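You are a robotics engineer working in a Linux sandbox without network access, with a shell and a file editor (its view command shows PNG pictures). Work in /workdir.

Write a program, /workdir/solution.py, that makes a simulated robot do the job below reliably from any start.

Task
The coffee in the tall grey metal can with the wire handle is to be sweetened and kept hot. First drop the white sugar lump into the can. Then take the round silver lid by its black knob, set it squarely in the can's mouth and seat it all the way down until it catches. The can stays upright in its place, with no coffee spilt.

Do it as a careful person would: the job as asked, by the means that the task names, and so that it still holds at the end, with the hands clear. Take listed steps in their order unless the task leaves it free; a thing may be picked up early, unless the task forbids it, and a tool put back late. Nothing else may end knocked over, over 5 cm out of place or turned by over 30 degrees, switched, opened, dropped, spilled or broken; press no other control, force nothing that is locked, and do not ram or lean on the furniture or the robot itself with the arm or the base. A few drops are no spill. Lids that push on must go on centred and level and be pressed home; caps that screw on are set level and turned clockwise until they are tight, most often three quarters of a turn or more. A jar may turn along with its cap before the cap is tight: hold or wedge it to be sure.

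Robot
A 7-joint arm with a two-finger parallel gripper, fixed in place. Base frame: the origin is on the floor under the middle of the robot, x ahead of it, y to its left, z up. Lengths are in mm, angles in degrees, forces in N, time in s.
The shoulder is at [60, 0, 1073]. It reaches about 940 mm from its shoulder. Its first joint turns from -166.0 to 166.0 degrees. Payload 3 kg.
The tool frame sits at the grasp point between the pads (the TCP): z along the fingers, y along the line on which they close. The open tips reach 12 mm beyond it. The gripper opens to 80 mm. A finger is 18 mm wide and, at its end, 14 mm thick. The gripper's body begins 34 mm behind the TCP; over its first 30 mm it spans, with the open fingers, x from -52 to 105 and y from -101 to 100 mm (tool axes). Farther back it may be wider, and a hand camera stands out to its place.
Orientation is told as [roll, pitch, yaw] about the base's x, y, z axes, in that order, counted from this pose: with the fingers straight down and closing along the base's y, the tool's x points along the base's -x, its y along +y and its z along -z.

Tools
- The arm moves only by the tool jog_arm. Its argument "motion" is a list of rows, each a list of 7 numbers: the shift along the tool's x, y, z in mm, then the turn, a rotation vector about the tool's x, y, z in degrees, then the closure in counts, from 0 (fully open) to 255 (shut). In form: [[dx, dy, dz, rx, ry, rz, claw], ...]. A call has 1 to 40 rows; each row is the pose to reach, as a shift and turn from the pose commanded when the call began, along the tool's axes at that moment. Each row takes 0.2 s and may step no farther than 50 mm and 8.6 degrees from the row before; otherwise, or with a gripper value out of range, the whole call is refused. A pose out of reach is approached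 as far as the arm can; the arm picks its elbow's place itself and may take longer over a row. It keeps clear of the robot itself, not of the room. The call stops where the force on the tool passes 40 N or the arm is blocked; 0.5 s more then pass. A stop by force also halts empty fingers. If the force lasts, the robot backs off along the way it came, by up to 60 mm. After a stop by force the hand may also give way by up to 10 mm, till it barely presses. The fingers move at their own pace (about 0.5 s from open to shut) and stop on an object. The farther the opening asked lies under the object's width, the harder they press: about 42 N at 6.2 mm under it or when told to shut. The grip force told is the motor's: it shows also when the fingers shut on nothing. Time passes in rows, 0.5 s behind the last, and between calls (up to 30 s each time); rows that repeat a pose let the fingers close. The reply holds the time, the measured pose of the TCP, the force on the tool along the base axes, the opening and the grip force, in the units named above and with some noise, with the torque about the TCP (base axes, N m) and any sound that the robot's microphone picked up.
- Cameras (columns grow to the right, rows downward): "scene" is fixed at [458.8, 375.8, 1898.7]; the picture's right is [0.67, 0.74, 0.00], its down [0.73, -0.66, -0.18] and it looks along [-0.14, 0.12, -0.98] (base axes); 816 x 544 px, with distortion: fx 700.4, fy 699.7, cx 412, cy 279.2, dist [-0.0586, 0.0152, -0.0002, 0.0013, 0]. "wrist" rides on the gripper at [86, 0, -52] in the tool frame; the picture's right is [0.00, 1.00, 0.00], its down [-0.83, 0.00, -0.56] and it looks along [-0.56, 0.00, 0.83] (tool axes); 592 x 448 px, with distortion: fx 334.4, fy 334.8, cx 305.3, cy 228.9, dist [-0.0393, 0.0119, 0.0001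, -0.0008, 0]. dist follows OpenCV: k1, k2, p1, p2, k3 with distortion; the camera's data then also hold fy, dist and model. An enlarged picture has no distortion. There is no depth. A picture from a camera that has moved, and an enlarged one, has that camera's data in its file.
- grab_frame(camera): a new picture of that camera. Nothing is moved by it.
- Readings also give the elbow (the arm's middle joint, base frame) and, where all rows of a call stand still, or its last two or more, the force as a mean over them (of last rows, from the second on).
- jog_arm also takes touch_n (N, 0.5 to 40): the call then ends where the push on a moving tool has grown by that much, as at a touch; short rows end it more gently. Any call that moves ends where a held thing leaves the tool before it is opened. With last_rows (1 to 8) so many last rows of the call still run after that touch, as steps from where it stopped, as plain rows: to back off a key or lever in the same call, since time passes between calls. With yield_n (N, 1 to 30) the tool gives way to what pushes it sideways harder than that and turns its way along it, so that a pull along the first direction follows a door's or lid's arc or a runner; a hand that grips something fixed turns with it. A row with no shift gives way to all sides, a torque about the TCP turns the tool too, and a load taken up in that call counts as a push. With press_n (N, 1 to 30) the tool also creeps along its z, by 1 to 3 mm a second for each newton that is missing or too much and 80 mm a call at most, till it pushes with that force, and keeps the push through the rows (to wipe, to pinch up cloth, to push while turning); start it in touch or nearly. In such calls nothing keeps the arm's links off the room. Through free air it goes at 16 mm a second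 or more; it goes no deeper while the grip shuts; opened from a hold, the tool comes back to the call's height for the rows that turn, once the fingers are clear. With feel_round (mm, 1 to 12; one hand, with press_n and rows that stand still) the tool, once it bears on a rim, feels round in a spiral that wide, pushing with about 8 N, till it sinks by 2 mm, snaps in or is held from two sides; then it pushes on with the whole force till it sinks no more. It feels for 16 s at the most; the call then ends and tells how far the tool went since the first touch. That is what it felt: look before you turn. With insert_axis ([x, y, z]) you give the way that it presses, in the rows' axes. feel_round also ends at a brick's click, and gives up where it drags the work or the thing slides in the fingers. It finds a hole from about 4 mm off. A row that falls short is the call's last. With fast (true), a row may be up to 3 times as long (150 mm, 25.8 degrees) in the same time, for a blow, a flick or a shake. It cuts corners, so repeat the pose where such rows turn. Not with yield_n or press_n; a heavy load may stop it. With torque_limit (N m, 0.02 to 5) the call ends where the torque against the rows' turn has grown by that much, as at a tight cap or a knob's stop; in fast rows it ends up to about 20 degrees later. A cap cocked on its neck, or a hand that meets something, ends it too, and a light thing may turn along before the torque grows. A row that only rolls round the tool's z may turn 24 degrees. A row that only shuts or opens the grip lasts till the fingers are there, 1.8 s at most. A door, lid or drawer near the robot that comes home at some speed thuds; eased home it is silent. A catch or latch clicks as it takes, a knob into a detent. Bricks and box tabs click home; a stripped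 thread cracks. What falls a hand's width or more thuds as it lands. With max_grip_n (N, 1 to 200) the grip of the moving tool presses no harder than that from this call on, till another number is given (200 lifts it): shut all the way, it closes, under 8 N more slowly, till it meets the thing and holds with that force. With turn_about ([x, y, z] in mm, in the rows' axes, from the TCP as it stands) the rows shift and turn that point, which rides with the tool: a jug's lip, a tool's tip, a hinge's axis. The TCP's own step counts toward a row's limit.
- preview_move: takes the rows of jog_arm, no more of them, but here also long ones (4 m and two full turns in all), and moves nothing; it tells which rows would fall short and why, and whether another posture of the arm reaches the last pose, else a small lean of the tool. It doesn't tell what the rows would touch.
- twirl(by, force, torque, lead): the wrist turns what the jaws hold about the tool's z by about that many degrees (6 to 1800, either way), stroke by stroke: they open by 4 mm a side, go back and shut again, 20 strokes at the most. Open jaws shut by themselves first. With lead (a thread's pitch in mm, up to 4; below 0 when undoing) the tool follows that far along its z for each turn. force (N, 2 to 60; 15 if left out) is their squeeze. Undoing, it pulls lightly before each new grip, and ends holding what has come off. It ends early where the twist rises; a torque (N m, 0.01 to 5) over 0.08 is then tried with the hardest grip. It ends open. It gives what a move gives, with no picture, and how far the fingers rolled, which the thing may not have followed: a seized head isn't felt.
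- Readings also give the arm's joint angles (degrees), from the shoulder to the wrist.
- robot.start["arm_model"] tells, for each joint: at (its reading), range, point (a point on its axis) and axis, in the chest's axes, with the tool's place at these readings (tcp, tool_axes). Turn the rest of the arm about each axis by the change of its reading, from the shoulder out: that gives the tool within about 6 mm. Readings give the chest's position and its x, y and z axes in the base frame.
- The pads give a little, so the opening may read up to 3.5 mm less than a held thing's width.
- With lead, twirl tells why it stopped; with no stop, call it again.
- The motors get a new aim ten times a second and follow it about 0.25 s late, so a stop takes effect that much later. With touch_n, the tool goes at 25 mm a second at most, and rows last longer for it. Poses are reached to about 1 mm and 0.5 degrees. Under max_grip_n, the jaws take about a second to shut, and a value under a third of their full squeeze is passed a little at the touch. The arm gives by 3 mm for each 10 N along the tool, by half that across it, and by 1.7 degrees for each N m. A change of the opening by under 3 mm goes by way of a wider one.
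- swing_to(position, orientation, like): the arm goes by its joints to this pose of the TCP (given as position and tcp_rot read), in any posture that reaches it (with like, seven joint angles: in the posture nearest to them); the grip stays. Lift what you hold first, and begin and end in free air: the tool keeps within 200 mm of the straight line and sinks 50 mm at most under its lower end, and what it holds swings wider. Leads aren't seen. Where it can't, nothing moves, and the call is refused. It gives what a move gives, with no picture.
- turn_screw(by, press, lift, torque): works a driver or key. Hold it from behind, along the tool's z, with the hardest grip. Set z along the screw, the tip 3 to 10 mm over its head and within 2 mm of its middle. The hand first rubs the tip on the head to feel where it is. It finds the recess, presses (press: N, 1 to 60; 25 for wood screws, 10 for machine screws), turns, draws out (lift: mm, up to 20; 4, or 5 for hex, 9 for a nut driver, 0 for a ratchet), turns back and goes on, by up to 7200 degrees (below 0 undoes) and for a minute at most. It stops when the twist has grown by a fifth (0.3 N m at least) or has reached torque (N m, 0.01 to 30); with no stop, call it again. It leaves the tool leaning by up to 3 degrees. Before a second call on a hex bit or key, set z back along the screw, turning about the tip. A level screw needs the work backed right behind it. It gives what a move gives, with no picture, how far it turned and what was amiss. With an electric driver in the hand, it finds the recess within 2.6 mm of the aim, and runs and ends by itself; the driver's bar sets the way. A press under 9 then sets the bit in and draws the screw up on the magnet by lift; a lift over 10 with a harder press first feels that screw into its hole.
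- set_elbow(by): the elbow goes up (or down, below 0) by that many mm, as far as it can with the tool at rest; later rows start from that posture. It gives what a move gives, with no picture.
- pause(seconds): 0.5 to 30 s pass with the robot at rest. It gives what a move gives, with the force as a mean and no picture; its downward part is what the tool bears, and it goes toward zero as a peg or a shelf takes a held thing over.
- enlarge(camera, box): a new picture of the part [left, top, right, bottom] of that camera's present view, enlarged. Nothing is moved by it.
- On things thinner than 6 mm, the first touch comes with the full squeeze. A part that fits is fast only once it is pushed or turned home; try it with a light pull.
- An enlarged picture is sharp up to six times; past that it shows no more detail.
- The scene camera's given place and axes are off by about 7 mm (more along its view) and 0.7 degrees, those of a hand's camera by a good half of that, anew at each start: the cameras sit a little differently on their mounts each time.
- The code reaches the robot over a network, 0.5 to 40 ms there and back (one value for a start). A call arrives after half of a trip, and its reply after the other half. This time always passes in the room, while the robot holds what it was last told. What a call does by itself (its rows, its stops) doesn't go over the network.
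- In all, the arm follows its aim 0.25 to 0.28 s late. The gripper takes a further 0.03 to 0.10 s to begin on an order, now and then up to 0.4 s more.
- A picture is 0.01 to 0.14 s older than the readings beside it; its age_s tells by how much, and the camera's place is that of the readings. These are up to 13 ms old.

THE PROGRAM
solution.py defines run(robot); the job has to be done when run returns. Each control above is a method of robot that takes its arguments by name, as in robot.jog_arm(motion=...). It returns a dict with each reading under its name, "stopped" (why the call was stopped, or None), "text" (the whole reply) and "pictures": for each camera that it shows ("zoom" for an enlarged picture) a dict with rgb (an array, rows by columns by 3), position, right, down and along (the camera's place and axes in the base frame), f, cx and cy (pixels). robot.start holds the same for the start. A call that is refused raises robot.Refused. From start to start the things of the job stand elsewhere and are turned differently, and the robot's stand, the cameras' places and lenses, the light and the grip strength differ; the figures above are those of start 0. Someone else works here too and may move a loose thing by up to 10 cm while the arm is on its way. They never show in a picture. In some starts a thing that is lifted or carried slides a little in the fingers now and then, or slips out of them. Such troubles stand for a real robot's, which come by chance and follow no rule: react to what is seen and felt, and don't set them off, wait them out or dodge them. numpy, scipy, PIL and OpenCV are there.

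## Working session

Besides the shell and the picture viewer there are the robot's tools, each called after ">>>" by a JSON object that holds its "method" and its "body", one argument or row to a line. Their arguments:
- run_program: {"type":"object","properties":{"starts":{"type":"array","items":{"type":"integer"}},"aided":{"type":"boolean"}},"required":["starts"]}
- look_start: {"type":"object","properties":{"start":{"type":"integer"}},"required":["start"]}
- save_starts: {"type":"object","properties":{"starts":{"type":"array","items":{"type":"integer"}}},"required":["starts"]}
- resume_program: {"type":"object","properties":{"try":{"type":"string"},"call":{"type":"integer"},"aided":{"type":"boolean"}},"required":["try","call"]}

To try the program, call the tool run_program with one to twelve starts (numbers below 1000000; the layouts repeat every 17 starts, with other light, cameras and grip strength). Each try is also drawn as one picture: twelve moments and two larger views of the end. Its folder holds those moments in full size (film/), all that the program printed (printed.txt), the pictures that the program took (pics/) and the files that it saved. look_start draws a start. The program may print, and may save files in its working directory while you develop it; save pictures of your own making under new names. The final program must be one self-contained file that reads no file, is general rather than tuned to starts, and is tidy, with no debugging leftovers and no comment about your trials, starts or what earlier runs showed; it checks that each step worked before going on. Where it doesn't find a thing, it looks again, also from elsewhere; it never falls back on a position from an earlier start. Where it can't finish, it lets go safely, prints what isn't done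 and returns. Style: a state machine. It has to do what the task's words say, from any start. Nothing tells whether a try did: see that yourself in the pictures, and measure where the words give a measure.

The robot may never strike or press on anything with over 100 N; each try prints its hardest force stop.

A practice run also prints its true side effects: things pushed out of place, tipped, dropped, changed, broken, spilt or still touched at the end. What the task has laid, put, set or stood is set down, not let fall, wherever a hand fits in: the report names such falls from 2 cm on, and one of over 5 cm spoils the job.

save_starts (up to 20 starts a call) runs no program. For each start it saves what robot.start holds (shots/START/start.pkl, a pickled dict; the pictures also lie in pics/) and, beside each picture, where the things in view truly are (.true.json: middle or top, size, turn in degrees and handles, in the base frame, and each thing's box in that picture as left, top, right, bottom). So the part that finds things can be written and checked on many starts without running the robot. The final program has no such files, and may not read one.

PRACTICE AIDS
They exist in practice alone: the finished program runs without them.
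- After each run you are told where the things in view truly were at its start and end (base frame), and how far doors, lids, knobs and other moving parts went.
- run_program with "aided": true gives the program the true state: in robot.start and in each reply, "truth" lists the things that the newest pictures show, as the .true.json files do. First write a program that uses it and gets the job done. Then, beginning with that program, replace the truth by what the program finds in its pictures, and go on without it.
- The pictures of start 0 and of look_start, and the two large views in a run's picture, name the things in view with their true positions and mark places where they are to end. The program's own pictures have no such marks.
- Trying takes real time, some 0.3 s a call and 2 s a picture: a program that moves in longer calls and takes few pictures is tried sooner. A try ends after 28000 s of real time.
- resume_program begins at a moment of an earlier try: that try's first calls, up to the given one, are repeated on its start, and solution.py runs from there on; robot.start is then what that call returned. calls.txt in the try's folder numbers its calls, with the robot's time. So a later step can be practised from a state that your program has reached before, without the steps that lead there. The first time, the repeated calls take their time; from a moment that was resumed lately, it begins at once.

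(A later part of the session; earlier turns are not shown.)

View /workdir/pics/sc0.png

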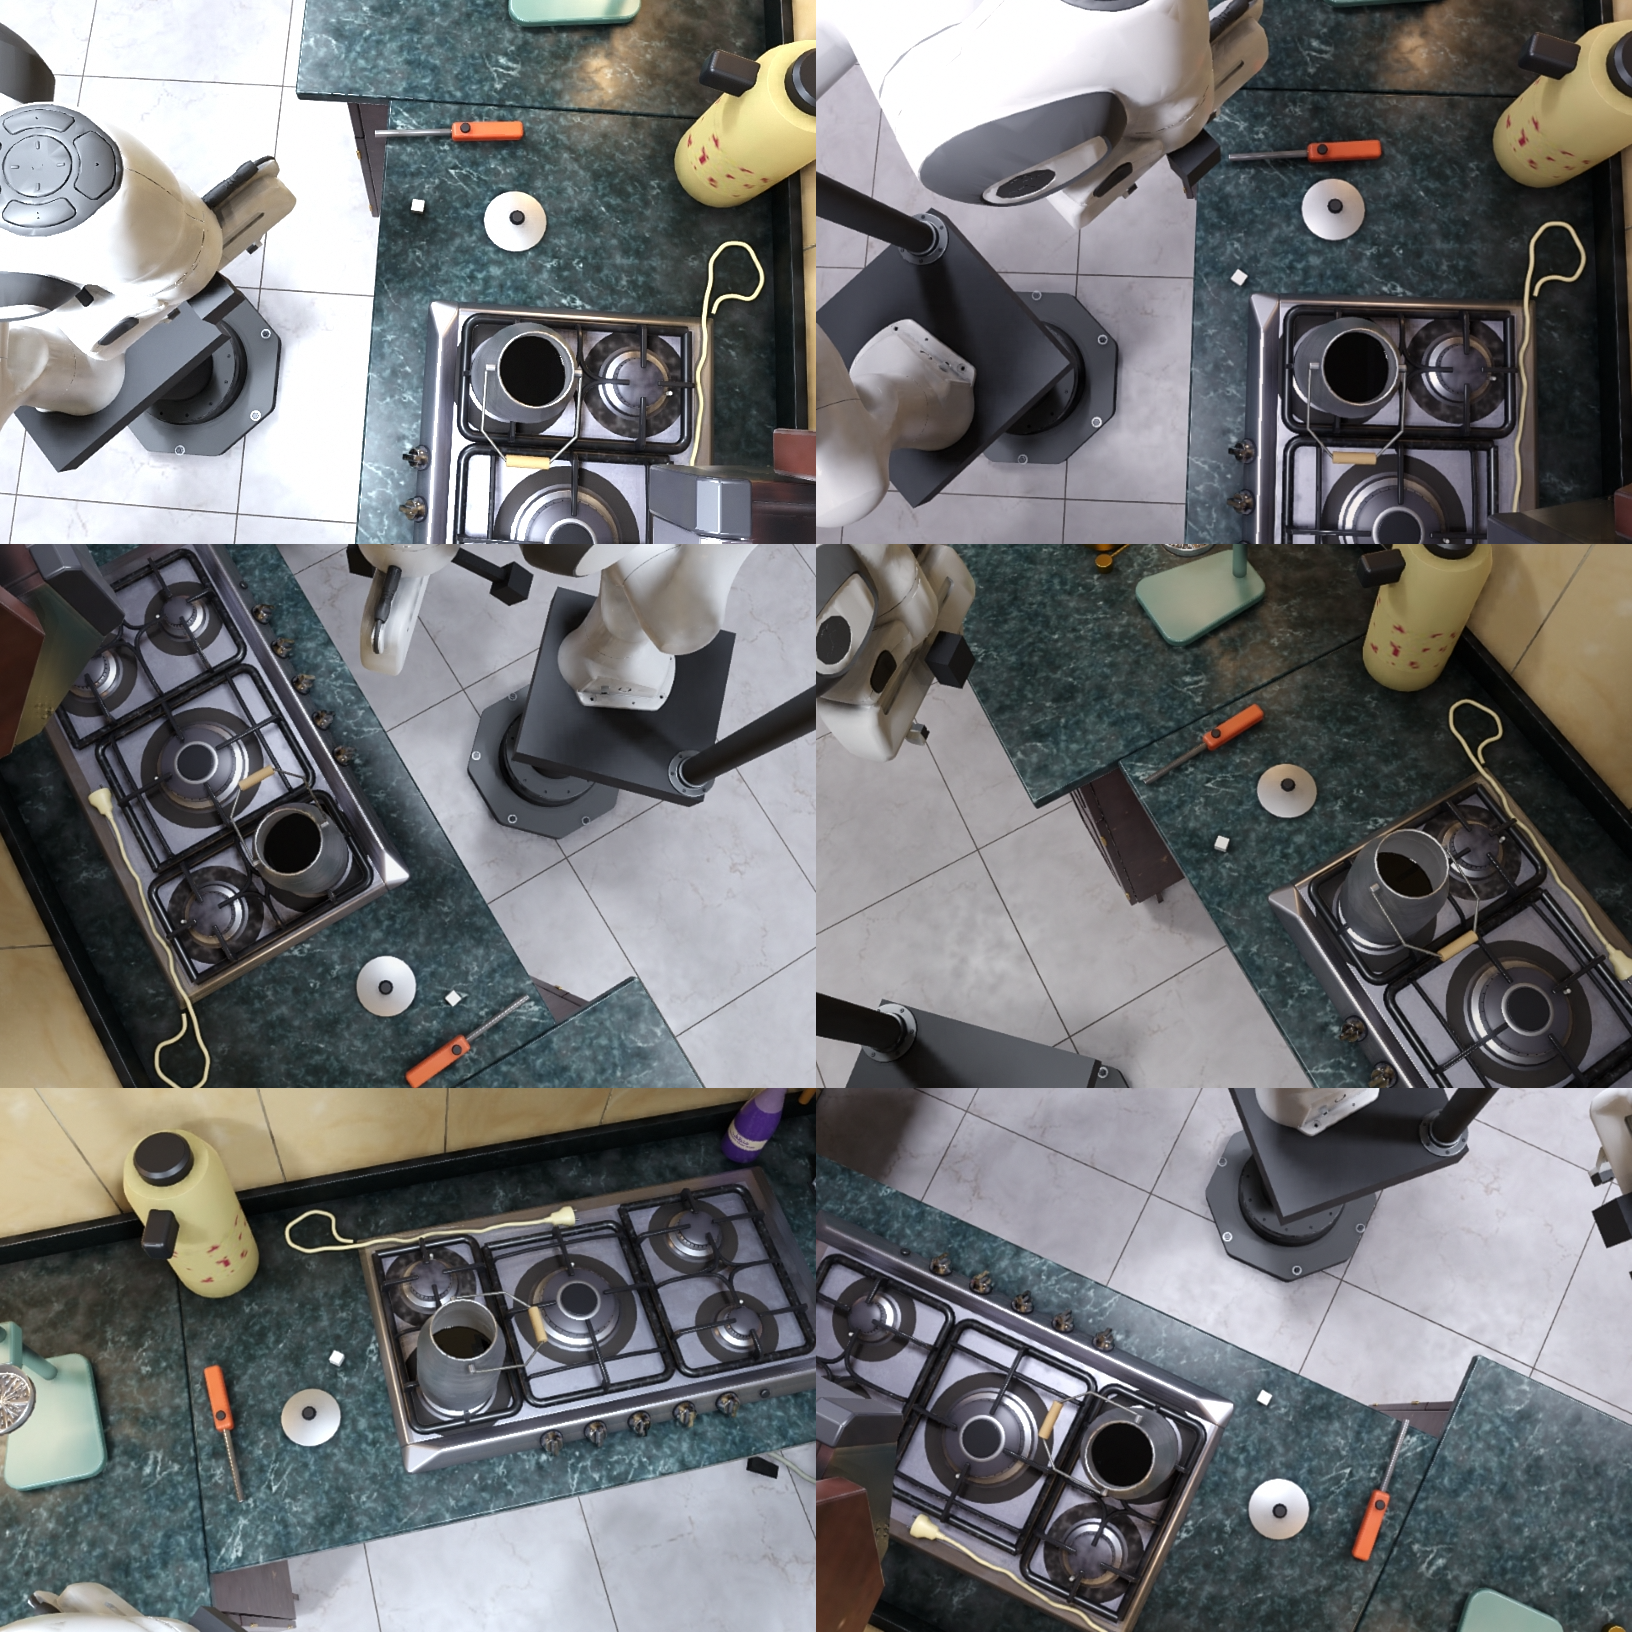

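View /workdir/pics/sc6.png

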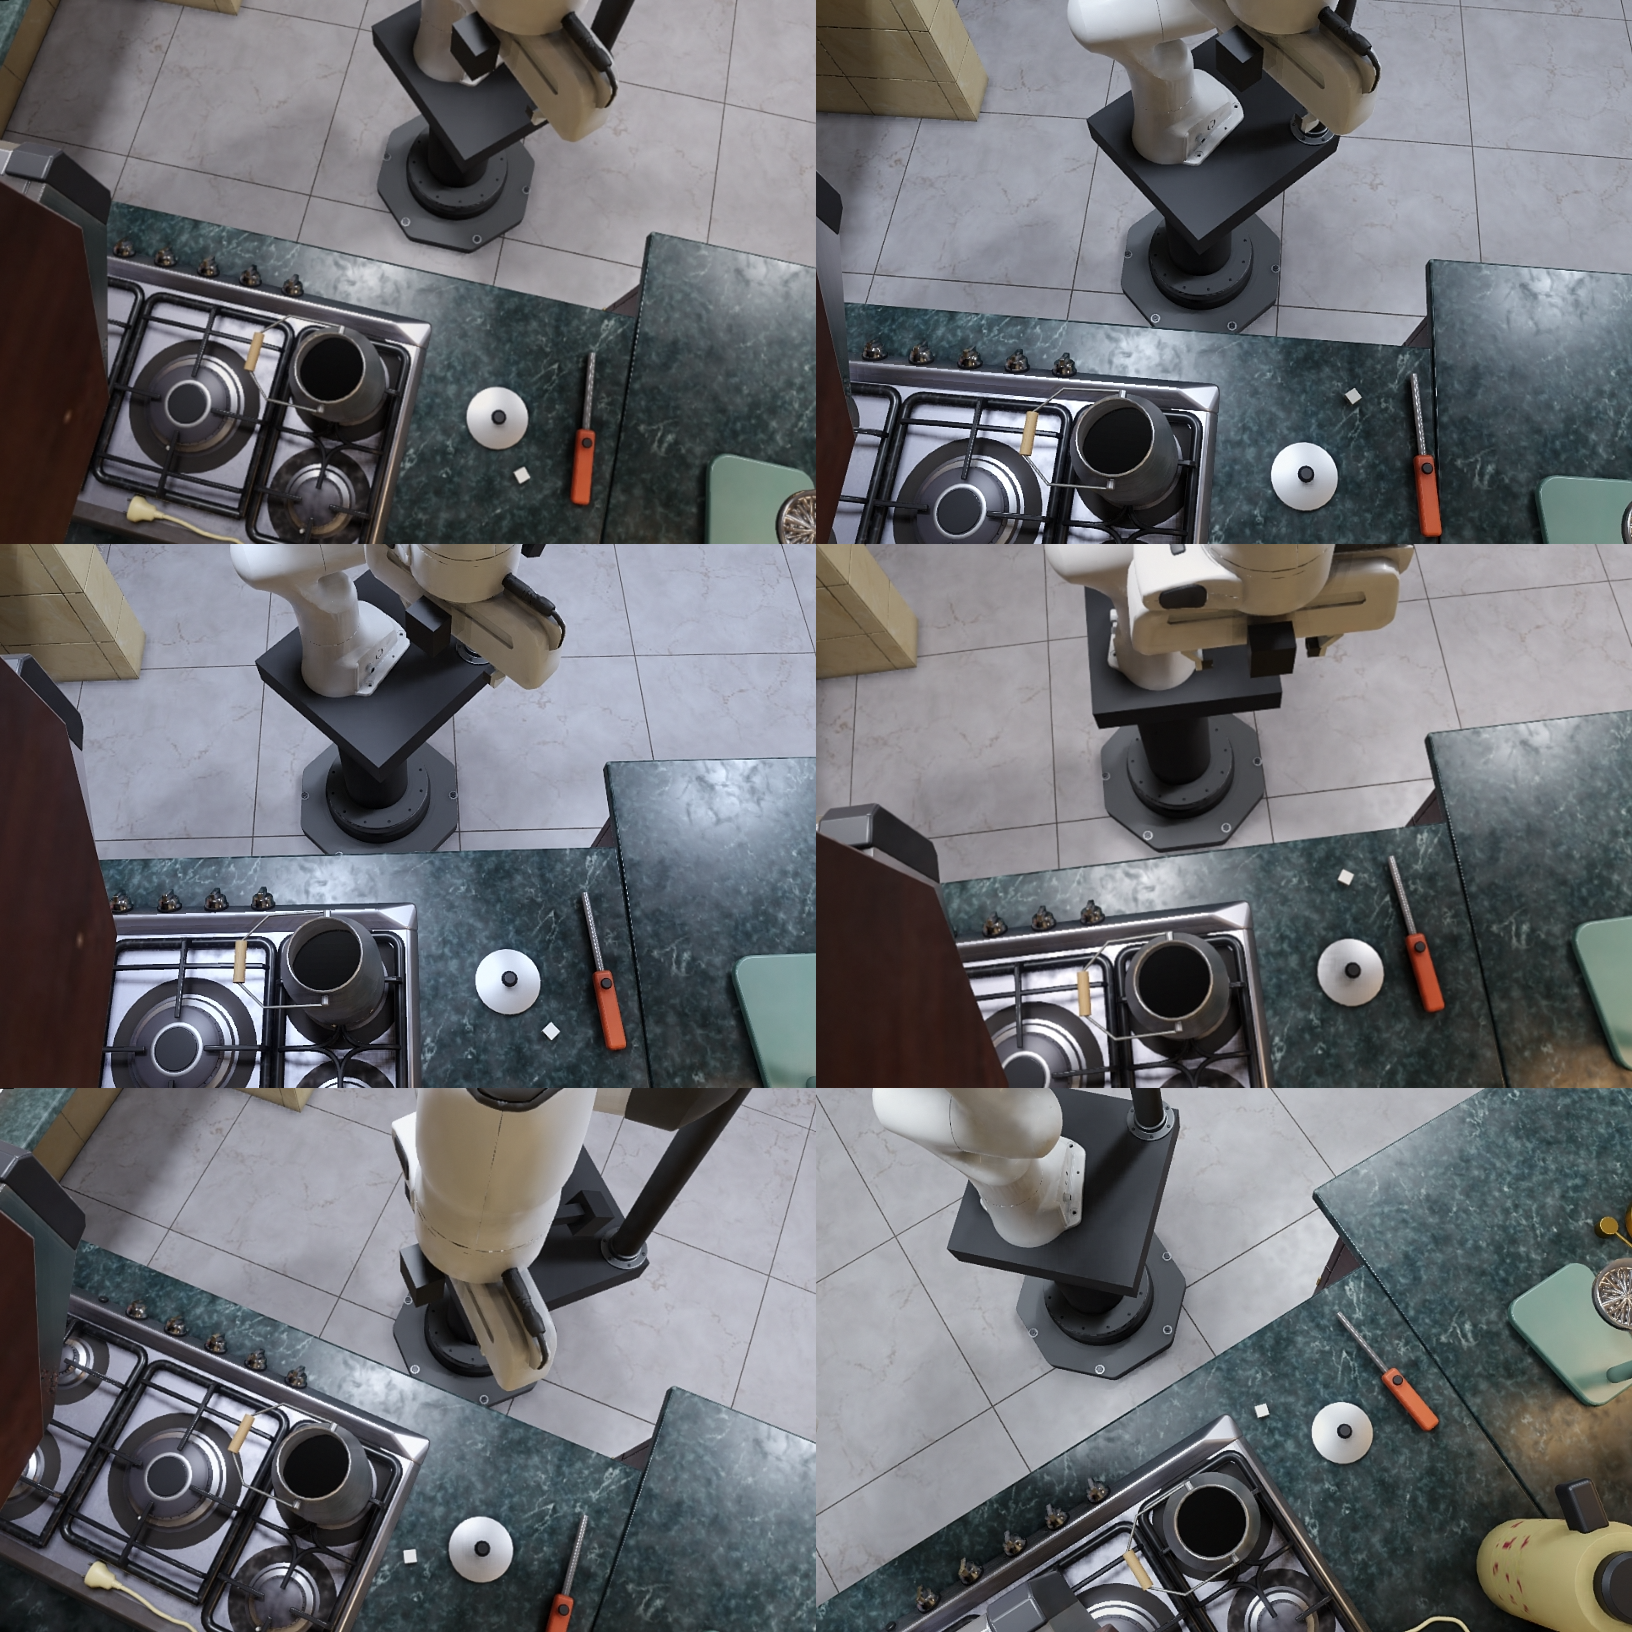

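View /workdir/pics/sc12.png

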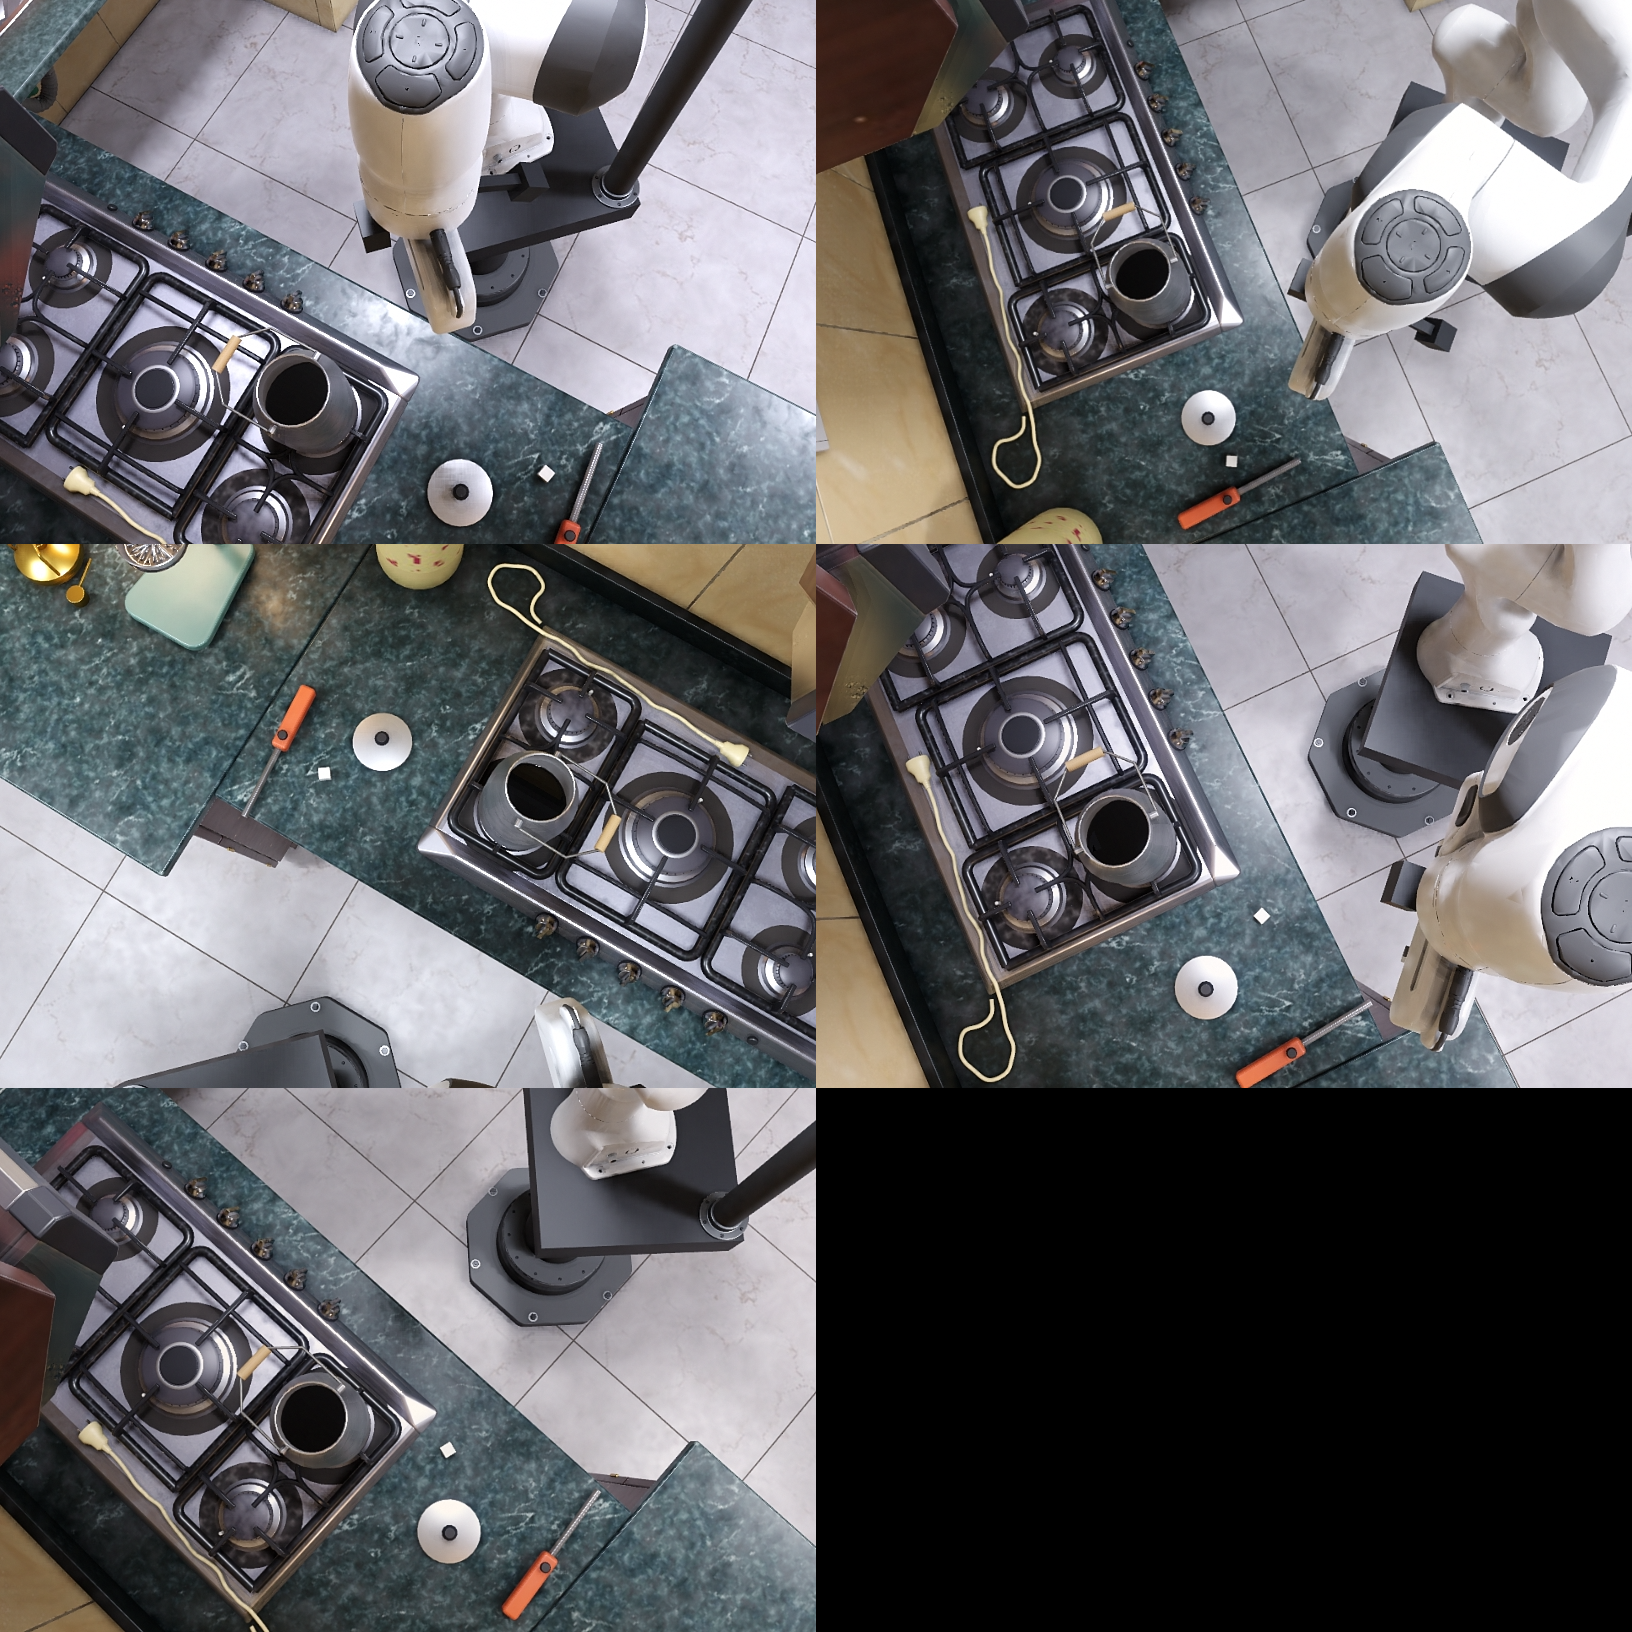

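View /workdir/pics/wr0.png

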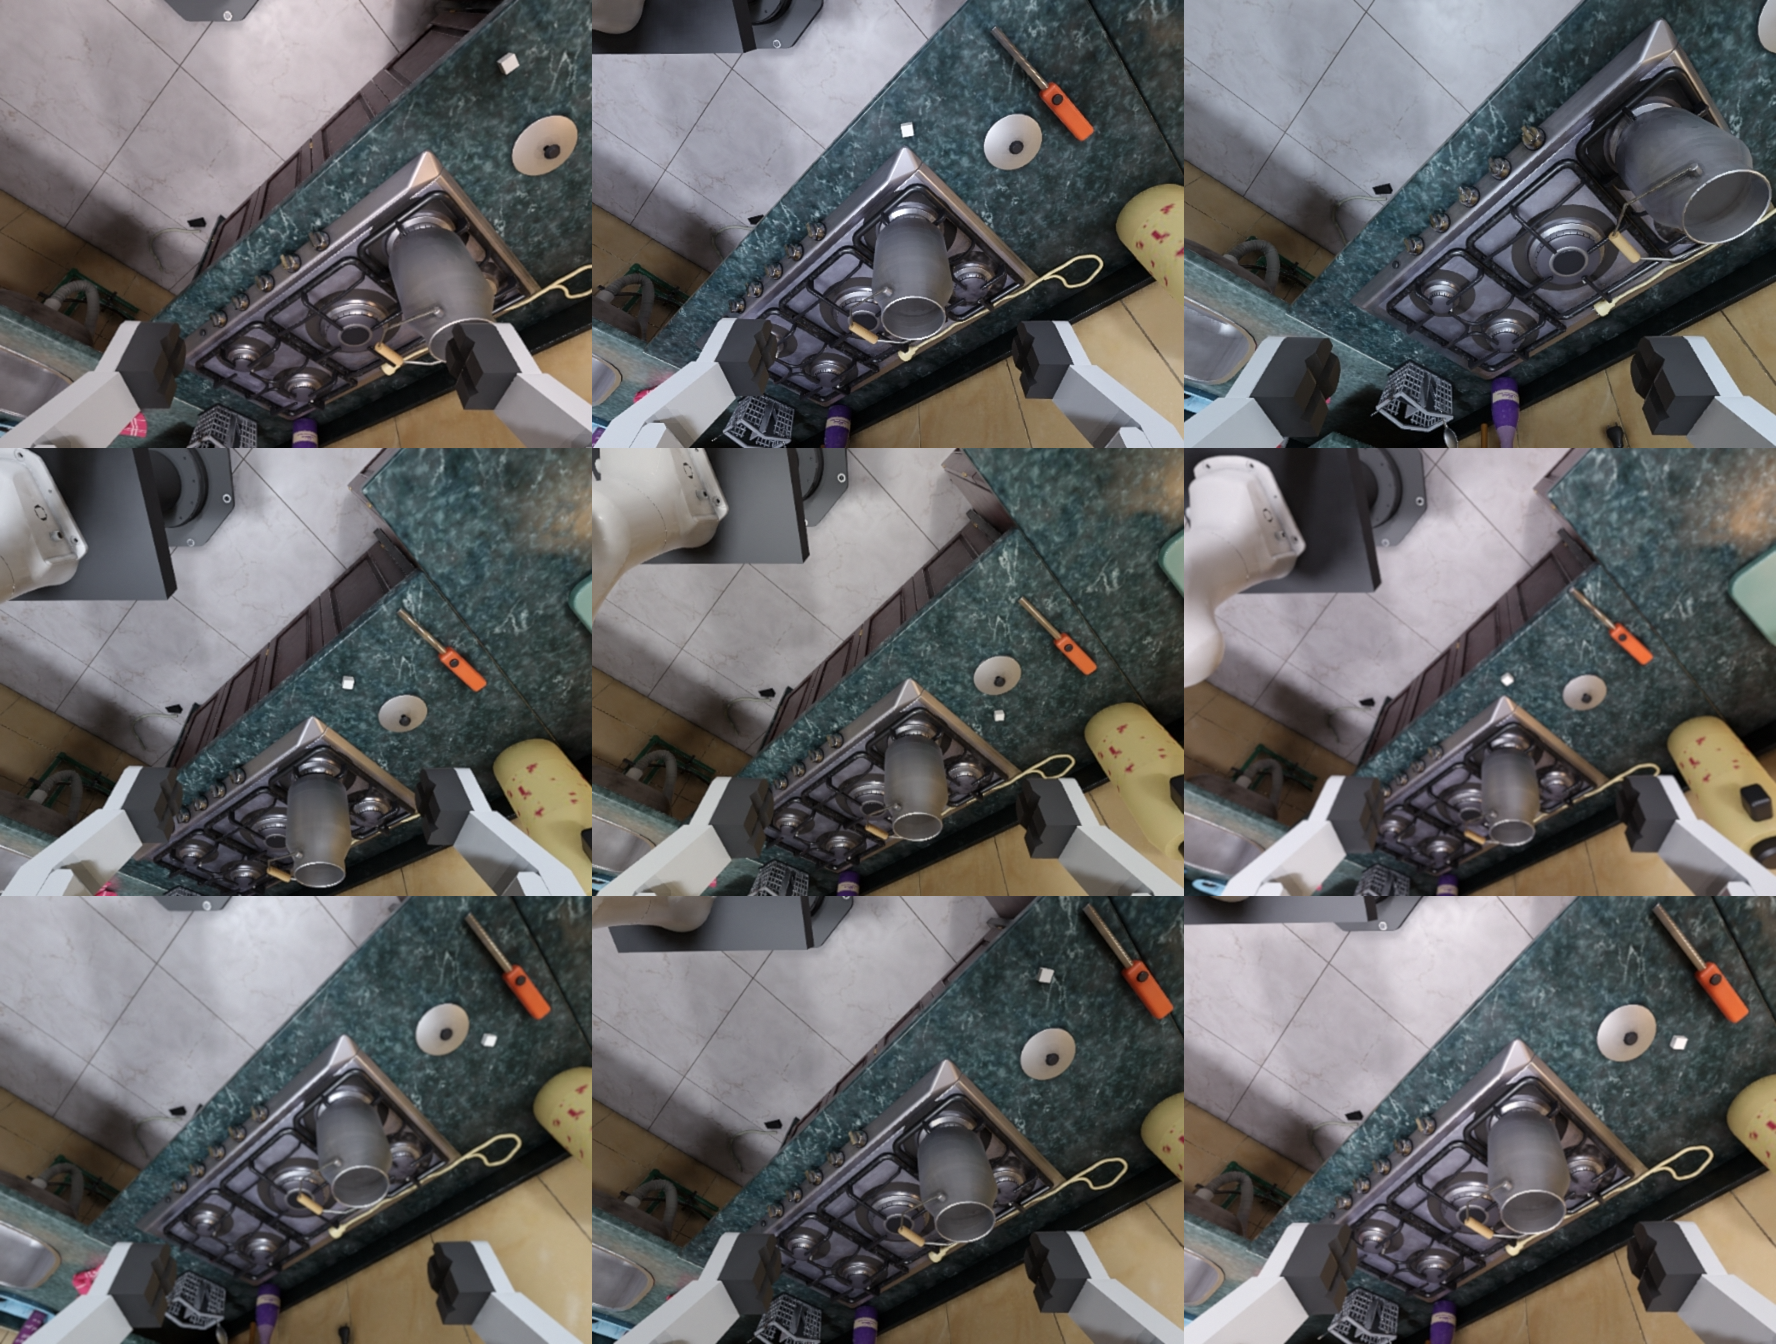

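```bash
cd /workdir; cat shots/*/pics/*.true.json | grep -o '"name": "[^"]*"' | sort | uniq -c
```

```text
      2 "name": "large ring knob"
      2 "name": "medium ring knob"
     18 "name": "milk can bail"
     34 "name": "milk can"
     34 "name": "sugar lump"
```

```bash
mkdir -p /workdir/dev && cd /workdir/dev && cat > base.py <<'EOF'
import math, pickle
import numpy as np, cv2
from scipy.spatial.transform import Rotation as Rot
R0 = np.diag([-1.0, 1.0, -1.0])
def rot_of(rpy): return Rot.from_euler('xyz', rpy, degrees=True).as_matrix() @ R0
class Arm:
    def __init__(s, robot):
        s.r = robot; s.last = robot.start; s.claw = 0; s.log=[]
    @property
    def p(s): return np.array(s.last['position'], float)
    @property
    def R(s): return rot_of(s.last['tcp_rot'])
    def take(s, rep, tag=''):
        if 'position' in rep: s.last = rep
        s.log.append((tag, rep)); print(tag, '|', rep['text'].replace('\n', ' ; '), '| pics', list(rep.get('pictures', {})))
        return rep
    def rows(s, p, R, step=40., turn=8., claw=None):
        d = s.R.T @ (np.array(p, float) - s.p)
        rv = Rot.from_matrix(s.R.T @ R).as_rotvec(degrees=True)
        n = max(1, math.ceil(np.linalg.norm(d) / step), math.ceil(np.linalg.norm(rv) / turn))
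        c = s.claw if claw is None else claw
        return [[*map(float, d * k / n), *map(float, rv * k / n), c] for k in range(1, n + 1)]
    def go(s, p, rpy, tag='go', step=40., **kw):
        rows = s.rows(p, rot_of(rpy), step)
        return s.take(s.r.jog_arm(motion=rows, **kw), tag)
    def grip(s, c, n=2, **kw):
        s.claw = c
        return s.take(s.r.jog_arm(motion=[[0,0,0,0,0,0,c]]*n, **kw), 'grip')
    def look(s, cam='wrist', tag='look'):
        return s.take(s.r.grab_frame(camera=cam), tag)
    def zoom(s, box, cam='wrist', tag='zoom'):
        return s.take(s.r.enlarge(camera=cam, box=box), tag)
    def save(s): pickle.dump(s.log, open('log.pkl', 'wb'))
def unproject(pic, uv, z):
    K = np.array([[pic['f'],0,pic['cx']],[0,pic.get('fy',pic['f']),pic['cy']],[0,0,1]])
    n = cv2.undistortPoints(np.array(uv,float).reshape(-1,1,2), K, np.array(pic.get('dist',np.zeros(5)),float)).reshape(-1,2)
    d = n[:,:1]*pic['right']+n[:,1:]*pic['down']+pic['along']
    return pic['position']+d*((z-pic['position'][2])/d[:,2:])
def project(pic, P):
    K = np.array([[pic['f'],0,pic['cx']],[0,pic.get('fy',pic['f']),pic['cy']],[0,0,1]])
    Q = (np.array(P,float).reshape(-1,3)-pic['position'])@np.array([pic['right'],pic['down'],pic['along']]).T
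    return cv2.projectPoints(Q,np.zeros(3),np.zeros(3),K,np.array(pic.get('dist',np.zeros(5)),float))[0].reshape(-1,2)
EOF
cd /workdir; python3 - <<'EOF'
import sys; sys.path.insert(0,'dev')
from base import *
import json
s=pickle.load(open('shots/0/start.pkl','rb'))
p=s['pictures']['scene']
print(unproject(p,[[515,221]],865), unproject(p,[[418,206]],864), unproject(p,[[484,221],[546,221]],865))
print(unproject(p,[[498,369],[569,369]],1082))
# hood corner in kitchen frame
def kit(i):
    t=[x for x in json.load(open(f'shots/{i}/pics/000_scene.true.json'))['things'] if x['name']=='milk can'][0]
    return np.array(t['centre'][:2]+[0]), Rot.from_euler('z',t['yaw']+180,degrees=True).as_matrix()
A=np.zeros((3,3));b=np.zeros(3)
for i,uv in [(0,(650,467)),(2,(122,72)),(6,(110,190)),(10,(83,110)),(9,(122,300)),(16,(118,160))]:
    p=pickle.load(open(f'shots/{i}/start.pkl','rb'))['pictures']['scene']
    c,R=kit(i)
    o=R.T@(p['position']-c); d=R.T@(unproject(p,[uv],1000)[0]-p['position']); d/=np.linalg.norm(d)
    M=np.eye(3)-np.outer(d,d);A+=M;b+=M@o
    print(i,o,d)
print(np.linalg.solve(A,b))
for i in range(17):
    c,R=kit(i); s=pickle.load(open(f'shots/{i}/start.pkl','rb'))
    t=json.load(open(f'shots/{i}/pics/000_scene.true.json'))['things'][0]
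    w=s['pictures']['wrist']; Rt=rot_of(s['tcp_rot'])
    print(i,'base',(R.T@(-c)).round(),'lump',(R.T@(np.array(t['centre'])-c)).round(),'tcp',(R.T@(np.array(s['position'])-c)).round(), (Rt.T@(w['position']-s['position'])).round(1),(Rt.T@w['along']).round(3),w['f'],w['cx'],w['cy'])
EOF
```

```text
[[353.78759786 681.96169182 865.        ]] [[236.88647615 588.03683812 864.        ]] [[322.11928173 646.73218069 865.        ]
 [385.50266642 717.27266017 865.        ]]
[[ 491.39559827  480.68107365 1082.        ]
 [ 546.84566568  541.96402844 1082.        ]]
0 [-141.70419895  -50.91168825 1898.7       ] [ 0.31778878 -0.0599989  -0.94626129]
2 [ -85.77205256  170.48344494 1918.5       ] [ 0.13662893 -0.55463164 -0.82080221]
6 [  70.49854608  135.97663402 1927.9       ] [-0.24073552 -0.47788959 -0.8447887 ]
10 [  70.00357134  158.53334034 1872.7       ] [-0.26808649 -0.59287419 -0.75936146]
9 [  88.7   60.4 1868.6] [-0.28937876 -0.35345082 -0.88956869]
16 [ -57.48778131  119.43033534 1917.1       ] [ 0.05781632 -0.46562538 -0.88309132]
[ -28.74106146  -69.89486653 1563.5112825 ]
0 base [-732.    8.    0.] lump [-152.  251.  857.] tcp [-326.   50. 1292.] [ 86.1  -0.2 -51.8] [-0.563 -0.     0.827] 334.4 305.3 228.9
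1 base [-682.  -42.    0.] lump [-141.  129.  857.] tcp [-208.  175. 1333.] [ 85.9   0.7 -51.5] [-0.562 -0.     0.827] 334.4 305.3 228.9
2 base [-682.  -42.    0.] lump [-85. 307. 857.] tcp [-241. -106. 1329.] [ 86.6   0.5 -51.7] [-0.562  0.     0.827] 334.4 305.3 228.9
3 base [-732.    8.    0.] lump [-138.  211.  857.] tcp [-381.  343. 1298.] [ 84.4  -0.1 -49.7] [-0.564  0.001  0.826] 334.4 305.3 228.9
4 base [-682.   58.    0.] lump [ 88. 180. 857.] tcp [-357.  300. 1358.] [ 86.5   0.2 -51.6] [-0.563  0.002  0.826] 334.4 305.3 228.9
5 base [-732.    8.    0.] lump [-152.  144.  857.] tcp [-397.  343. 1387.] [ 85.4  -0.2 -49.7] [-0.563  0.     0.826] 334.4 305.3 228.9
6 base [-733.   58.    0.] lump [ 74. 291. 857.] tcp [-259.  134. 1400.] [ 86.8  -0.5 -51.9] [-0.561 -0.001  0.828] 334.4 305.3 228.9
7 base [-682.    8.    0.] lump [-121.  305.  857.] tcp [-281.  142. 1355.] [ 86.9   0.1 -51.7] [-0.562  0.     0.827] 334.4 305.3 228.9
8 base [-682.    8.    0.] lump [ 71. 293. 857.] tcp [-236.  152. 1339.] [ 86.4  -0.6 -51.8] [-0.561  0.     0.828] 334.4 305.3 228.9
9 base [-682.    8.    0.] lump [-139.  254.  857.] tcp [-230.  119. 1370.] [ 85.7   0.  -51.6] [-0.562  0.001  0.827] 334.4 305.3 228.9
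10 base [-632.   58.    0.] lump [ 49. 146. 857.] tcp [-155.  110. 1363.] [ 86.7   0.6 -51.8] [-0.562  0.001  0.827] 334.4 305.3 228.9
11 base [-682.   58.    0.] lump [-97. 152. 857.] tcp [-304. -302. 1323.] [ 87.2  -0.2 -51.2] [-0.562  0.001  0.827] 334.4 305.3 228.9
12 base [-632.    8.    0.] lump [-85. 337. 857.] tcp [-162.   86. 1309.] [ 86.1  -0.2 -50.5] [-0.561  0.001  0.828] 334.4 305.3 228.9
13 base [-682.  -42.    0.] lump [-13. 321. 857.] tcp [-196.  162. 1290.] [ 86.   -0.2 -52. ] [-0.561  0.001  0.828] 334.4 305.3 228.9
14 base [-733.   58.    0.] lump [-93. 290. 857.] tcp [-295. -152. 1290.] [ 86.8   0.2 -51.9] [-0.563  0.001  0.826] 334.4 305.3 228.9
15 base [-682.  -42.    0.] lump [-124.  177.  857.] tcp [-244.  213. 1325.] [ 86.7  -0.3 -51.6] [-0.562 -0.001  0.827] 334.4 305.3 228.9
16 base [-732.    8.    0.] lump [-91. 155. 857.] tcp [-371. -126. 1341.] [ 86.5  -0.4 -51.5] [-0.561  0.001  0.828] 334.4 305.3 228.9
```

```bash
cd /workdir && cat > dev/ex1.py <<'EOF'
def run(robot):
    a = Arm(robot)
    lid = np.array([355., 677.]); can = np.array([523., 512.]); lump=np.array([238.,582.])
    a.go([*(lid-[40,40]), 1150], [0,0,45], 'high')
    a.go([*(lid), 1000], [0,0,45], 'over lid')
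    a.go([*(lid), 940], [0,0,45], 'over lid low')
    a.zoom([150,50,450,350])
    # low slanted view
    a.go([*(lid-[75,75]), 930], [0,0,45], 'before lid')
    R = Rot.from_euler('z',45,degrees=True)*Rot.from_euler('y',-40,degrees=True)
    a.go([*(lid-[75,75]), 935], R.as_euler('xyz',degrees=True), 'slant')
    a.zoom([150,50,450,350])
    a.go([*(lid-[75,75]), 1170], [0,0,45], 'up')
    a.go([*can, 1170], [0,0,45], 'over can')
    a.go([*(can+[25,25]), 1150], [0,0,45], 'over can')
    a.grip(255,3)
    a.go([*can, 1130], [0,0,45], 'over can')
    a.go([*(can-[120,120]), 1170], [0,0,45], 'back')
    R = Rot.from_euler('z',45,degrees=True)*Rot.from_euler('y',-70,degrees=True)
    a.go([*(can-[160,160]), 1300], R.as_euler('xyz',degrees=True), 'hood')
    a.save()
EOF
cat dev/base.py dev/ex1.py > solution.py
```

```text
(no output)
```

>>> {"method": "run_program", "body": {
  "starts": [0],
  "aided": true
}}

```text
start 0: the program ran to its end; ended at 19 s after 14 calls; force stops 0; side effects: none; picture: runs/002_start0/film.png
truly, at the start (base frame, mm): sugar lump middle [238.0, 582.0, 857.0], turned -140.0 degrees; milk can middle [523.0, 512.0, 997.0], turned -135.0 degrees; milk can bail middle [590.0, 445.0, 1048.0], turned to -100.0 degrees (shut -100.0, open 0.0)
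truly, at the end (base frame, mm): sugar lump middle [238.0, 582.0, 857.0], turned -140.0 degrees; milk can middle [523.0, 512.0, 997.0], turned -135.0 degrees; milk can bail middle [590.0, 445.0, 1048.0], turned to -100.0 degrees (shut -100.0, open 0.0)
truly, parts that move: milk can bail turns from -100 (shut) to 0 (open) degrees: -100 at the start, -100 to -100 on the way, -100 at the end; lighter button slides from 0 (shut) to 4 (open) mm: -0 at the start, -0 to -0 on the way, -0 at the end; flask pump slides from 0 (shut) to 22 (open) mm: -0 at the start, -0 to -0 on the way, -0 at the end; medium ring knob turns from 0 (shut) to 170 (open) degrees: 0 at the start, 0 to 0 on the way, 0 at the end; crockery cupboard right drawer slides from 0 (shut) to 359 (open) mm: 0 at the start, 0 to 0 on the way, 0 at the end; large ring knob turns from 0 (shut) to 170 (open) degrees: 0 at the start, 0 to 0 on the way, 0 at the end; wok ring knob turns from 0 (shut) to 170 (open) degrees: 0 at the start, 0 to 0 on the way, 0 at the end; simmer ring knob turns from 0 (shut) to 170 (open) degrees: 0 at the start, 0 to 0 on the way, 0 at the end
 of: [120.0, -220.0] ; chest position: [-0.0, -0.0, 1072.9] ; chest axes: [[1.0, -0.0001, 0.0], [0.0001, 1.0, 0.0], [0.0, 0.0, 1.0]] | pics []
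over can | time_s: 12.4 ; position: [548.9, 537.3, 1150.2] ; tcp_rot: [-0.4, -0.2, 45.3] ; wrist_force: [0.7, 0.7, 0.7] ; wrist_torque: [-0.01, 0.0, -0.01] ; gripper_width: 80.2 ; finger_force: 0.2 ; joint angles: [49.8, 36.1, -3.3, 54.8, 1.5, 89.0, 1.7] ; elbow: [227.6, 190.5, 1278.1] ; joints allow a turn about the tool's z of: [120.0, -220.0] ; chest position: [-0.0, -0.0, 1072.9] ; chest axes: [[1.0, 0.0, 0.0], [0.0, 1.0, 0.0], [0.0, 0.0, 1.0]] | pics []
grip | time_s: 13.9 ; position: [548.7, 537.4, 1149.8] ; tcp_rot: [-0.4, -0.1, 45.3] ; wrist_force: [-0.1, -0.9, -0.4] ; mean force: [-0.02, 0.02, 0.07] ; wrist_torque: [-0.03, -0.04, -0.01] ; gripper_width: 0.0 ; finger_force: 32.7 ; joint angles: [49.8, 36.1, -3.3, 54.8, 1.5, 89.1, 1.7] ; elbow: [227.6, 190.5, 1278.1] ; joints allow a turn about the tool's z of: [120.0, -220.0] ; chest position: [-0.0, -0.0, 1072.9] ; chest axes: [[1.0, 0.0, 0.0], [0.0, 1.0, 0.0], [0.0, 0.0, 1.0]] | pics []
over can | time_s: 15.0 ; position: [523.2, 512.6, 1131.7] ; tcp_rot: [0.1, -0.1, 44.8] ; wrist_force: [0.2, -0.3, -0.3] ; wrist_torque: [0.02, -0.01, 0.0] ; gripper_width: 0.0 ; finger_force: 32.4 ; joint angles: [50.3, 25.5, -3.2, 74.4, 1.5, 80.1, 2.3] ; elbow: [197.9, 157.4, 1321.0] ; joints allow a turn about the tool's z of: [120.0, -220.0] ; chest position: [-0.0, -0.0, 1072.9] ; chest axes: [[1.0, 0.0, 0.0], [0.0, 1.0, 0.0], [0.0, 0.0, 1.0]] | pics []
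back | time_s: 16.5 ; position: [401.3, 392.4, 1168.8] ; tcp_rot: [0.0, 0.0, 45.3] ; wrist_force: [0.4, 0.5, -0.7] ; wrist_torque: [-0.01, 0.01, 0.02] ; gripper_width: 0.0 ; finger_force: 32.5 ; joint angles: [50.9, -7.7, -1.8, 112.9, -0.2, 74.7, 3.9] ; elbow: [87.5, 28.7, 1396.1] ; joints allow a turn about the tool's z of: [110.0, -210.0] ; chest position: [0.1, 0.1, 1072.9] ; chest axes: [[1.0, 0.0, -0.0001], [0.0, 1.0, -0.0001], [0.0001, 0.0001, 1.0]] | pics []
hood | time_s: 18.8 ; position: [363.8, 352.0, 1302.1] ; tcp_rot: [0.0, -69.7, 44.8] ; wrist_force: [0.2, 0.4, -0.9] ; wrist_torque: [0.02, 0.0, -0.04] ; gripper_width: 0.0 ; finger_force: 32.2 ; joint angles: [42.1, -41.3, 4.5, 153.8, -10.6, -2.2, 13.7] ; elbow: [-53.1, -95.3, 1366.9] ; joints allow a turn about the tool's z of: [170.0, -270.0] ; chest position: [-0.0, -0.0, 1072.9] ; chest axes: [[1.0, 0.0, 0.0], [0.0, 1.0, 0.0], [0.0, 0.0, 1.0]] | pics []
```

```bash
cd /workdir && ls -R runs/002_start0 | head -50; cat runs/002_start0/calls.txt | cut -c1-200; cut -c1-330 runs/002_start0/printed.txt
```

```text
runs/002_start0:
calls.txt
film
film.png
log.pkl
pics
printed.txt
solution.py

runs/002_start0/film:
00_0s.png
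01_0s.png
02_6s.png
03_6s.png
04_6s.png
05_11s.png
06_11s.png
07_17s.png
08_17s.png
09_17s.png
10_19s.png
11_19s.png

runs/002_start0/pics:
000_scene.json
000_scene.png
000_wrist.json
000_wrist.png
004_zoom.json
004_zoom.png
008_zoom.json
008_zoom.png
1 2.4 s jog_arm
2 3.8 s jog_arm
3 4.7 s jog_arm
4 4.7 s enlarge
5 5.9 s jog_arm
6 7.4 s jog_arm
7 7.4 s enlarge
8 9.4 s jog_arm
9 11.5 s jog_arm
10 12.4 s jog_arm
11 13.9 s jog_arm
12 15.0 s jog_arm
13 16.5 s jog_arm
14 18.8 s jog_arm
high | time_s: 2.4 ; position: [314.1, 637.6, 1149.1] ; tcp_rot: [-0.2, 0.0, 45.0] ; wrist_force: [-0.4, 0.2, 1.3] ; wrist_torque: [0.0, -0.04, 0.01] ; gripper_width: 80.2 ; finger_force: 0.1 ; joint angles: [57.6, 25.3, 14.5, 72.9, -6.4, 82.6, 26.6] ; elbow: [154.8, 186.1, 1324.4] ; joints allow a turn about the tool's z of: [1
over lid | time_s: 3.8 ; position: [354.0, 676.5, 1002.5] ; tcp_rot: [0.3, 0.1, 44.8] ; wrist_force: [0.1, 0.1, -0.1] ; wrist_torque: [0.01, 0.01, 0.02] ; gripper_width: 80.2 ; finger_force: 0.0 ; joint angles: [58.8, 39.0, 11.0, 72.2, -7.0, 69.5, 25.1] ; elbow: [181.8, 234.5, 1269.4] ; joints allow a turn about the tool's z of:
over lid low | time_s: 4.7 ; position: [356.7, 676.8, 938.9] ; tcp_rot: [-0.2, 0.0, 45.3] ; wrist_force: [-0.5, 0.0, 0.5] ; wrist_torque: [0.01, 0.02, 0.02] ; gripper_width: 80.2 ; finger_force: 0.0 ; joint angles: [58.9, 42.6, 10.5, 75.6, -8.2, 62.6, 25.1] ; elbow: [188.2, 241.0, 1251.7] ; joints allow a turn about the tool's z
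zoom | 1.48 times; it has an f, cx and cy of its own | pics ['zoom']
before lid | time_s: 5.9 ; position: [279.4, 601.8, 928.7] ; tcp_rot: [-0.1, -0.5, 44.7] ; wrist_force: [-0.3, -0.3, 0.9] ; wrist_torque: [-0.01, 0.0, 0.0] ; gripper_width: 80.2 ; finger_force: 0.0 ; joint angles: [58.7, 25.3, 12.4, 106.2, -7.4, 48.8, 30.1] ; elbow: [151.3, 188.1, 1325.2] ; joints allow a turn about the tool's z
slant | time_s: 7.4 ; position: [280.3, 603.0, 935.4] ; tcp_rot: [0.2, -39.5, 45.3] ; wrist_force: [-0.2, 0.2, -0.9] ; wrist_torque: [0.0, 0.02, 0.01] ; gripper_width: 80.2 ; finger_force: 0.0 ; joint angles: [92.0, 21.5, -27.3, 121.9, -68.6, 5.7, 90.9] ; elbow: [91.8, 187.8, 1338.5] ; joints allow a turn about the tool's z of: 
zoom | 1.48 times; it has an f, cx and cy of its own | pics ['zoom']
up | time_s: 9.4 ; position: [277.5, 602.3, 1171.7] ; tcp_rot: [0.1, -0.1, 44.8] ; wrist_force: [-0.1, -1.2, -0.1] ; wrist_torque: [0.02, -0.05, -0.02] ; gripper_width: 80.2 ; finger_force: 0.0 ; joint angles: [65.1, 14.7, 5.9, 84.5, -1.4, 80.8, 26.2] ; elbow: [122.4, 149.9, 1359.7] ; joints allow a turn about the tool's z of: [
over can | time_s: 11.5 ; position: [524.6, 509.6, 1168.1] ; tcp_rot: [0.2, 0.0, 44.8] ; wrist_force: [0.2, 0.3, -0.3] ; wrist_torque: [0.0, 0.02, 0.01] ; gripper_width: 80.2 ; finger_force: 0.1 ; joint angles: [50.2, 26.0, -3.6, 68.3, 1.8, 85.7, 2.0] ; elbow: [201.3, 158.5, 1321.2] ; joints allow a turn about the tool's z of: [
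over can | time_s: 12.4 ; position: [548.9, 537.3, 1150.2] ; tcp_rot: [-0.4, -0.2, 45.3] ; wrist_force: [0.7, 0.7, 0.7] ; wrist_torque: [-0.01, 0.0, -0.01] ; gripper_width: 80.2 ; finger_force: 0.2 ; joint angles: [49.8, 36.1, -3.3, 54.8, 1.5, 89.0, 1.7] ; elbow: [227.6, 190.5, 1278.1] ; joints allow a turn about the tool's z of
grip | time_s: 13.9 ; position: [548.7, 537.4, 1149.8] ; tcp_rot: [-0.4, -0.1, 45.3] ; wrist_force: [-0.1, -0.9, -0.4] ; mean force: [-0.02, 0.02, 0.07] ; wrist_torque: [-0.03, -0.04, -0.01] ; gripper_width: 0.0 ; finger_force: 32.7 ; joint angles: [49.8, 36.1, -3.3, 54.8, 1.5, 89.1, 1.7] ; elbow: [227.6, 190.5, 1278.1] ; joints
over can | time_s: 15.0 ; position: [523.2, 512.6, 1131.7] ; tcp_rot: [0.1, -0.1, 44.8] ; wrist_force: [0.2, -0.3, -0.3] ; wrist_torque: [0.02, -0.01, 0.0] ; gripper_width: 0.0 ; finger_force: 32.4 ; joint angles: [50.3, 25.5, -3.2, 74.4, 1.5, 80.1, 2.3] ; elbow: [197.9, 157.4, 1321.0] ; joints allow a turn about the tool's z of
back | time_s: 16.5 ; position: [401.3, 392.4, 1168.8] ; tcp_rot: [0.0, 0.0, 45.3] ; wrist_force: [0.4, 0.5, -0.7] ; wrist_torque: [-0.01, 0.01, 0.02] ; gripper_width: 0.0 ; finger_force: 32.5 ; joint angles: [50.9, -7.7, -1.8, 112.9, -0.2, 74.7, 3.9] ; elbow: [87.5, 28.7, 1396.1] ; joints allow a turn about the tool's z of: [11
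hood | time_s: 18.8 ; position: [363.8, 352.0, 1302.1] ; tcp_rot: [0.0, -69.7, 44.8] ; wrist_force: [0.2, 0.4, -0.9] ; wrist_torque: [0.02, 0.0, -0.04] ; gripper_width: 0.0 ; finger_force: 32.2 ; joint angles: [42.1, -41.3, 4.5, 153.8, -10.6, -2.2, 13.7] ; elbow: [-53.1, -95.3, 1366.9] ; joints allow a turn about the tool's z of
```

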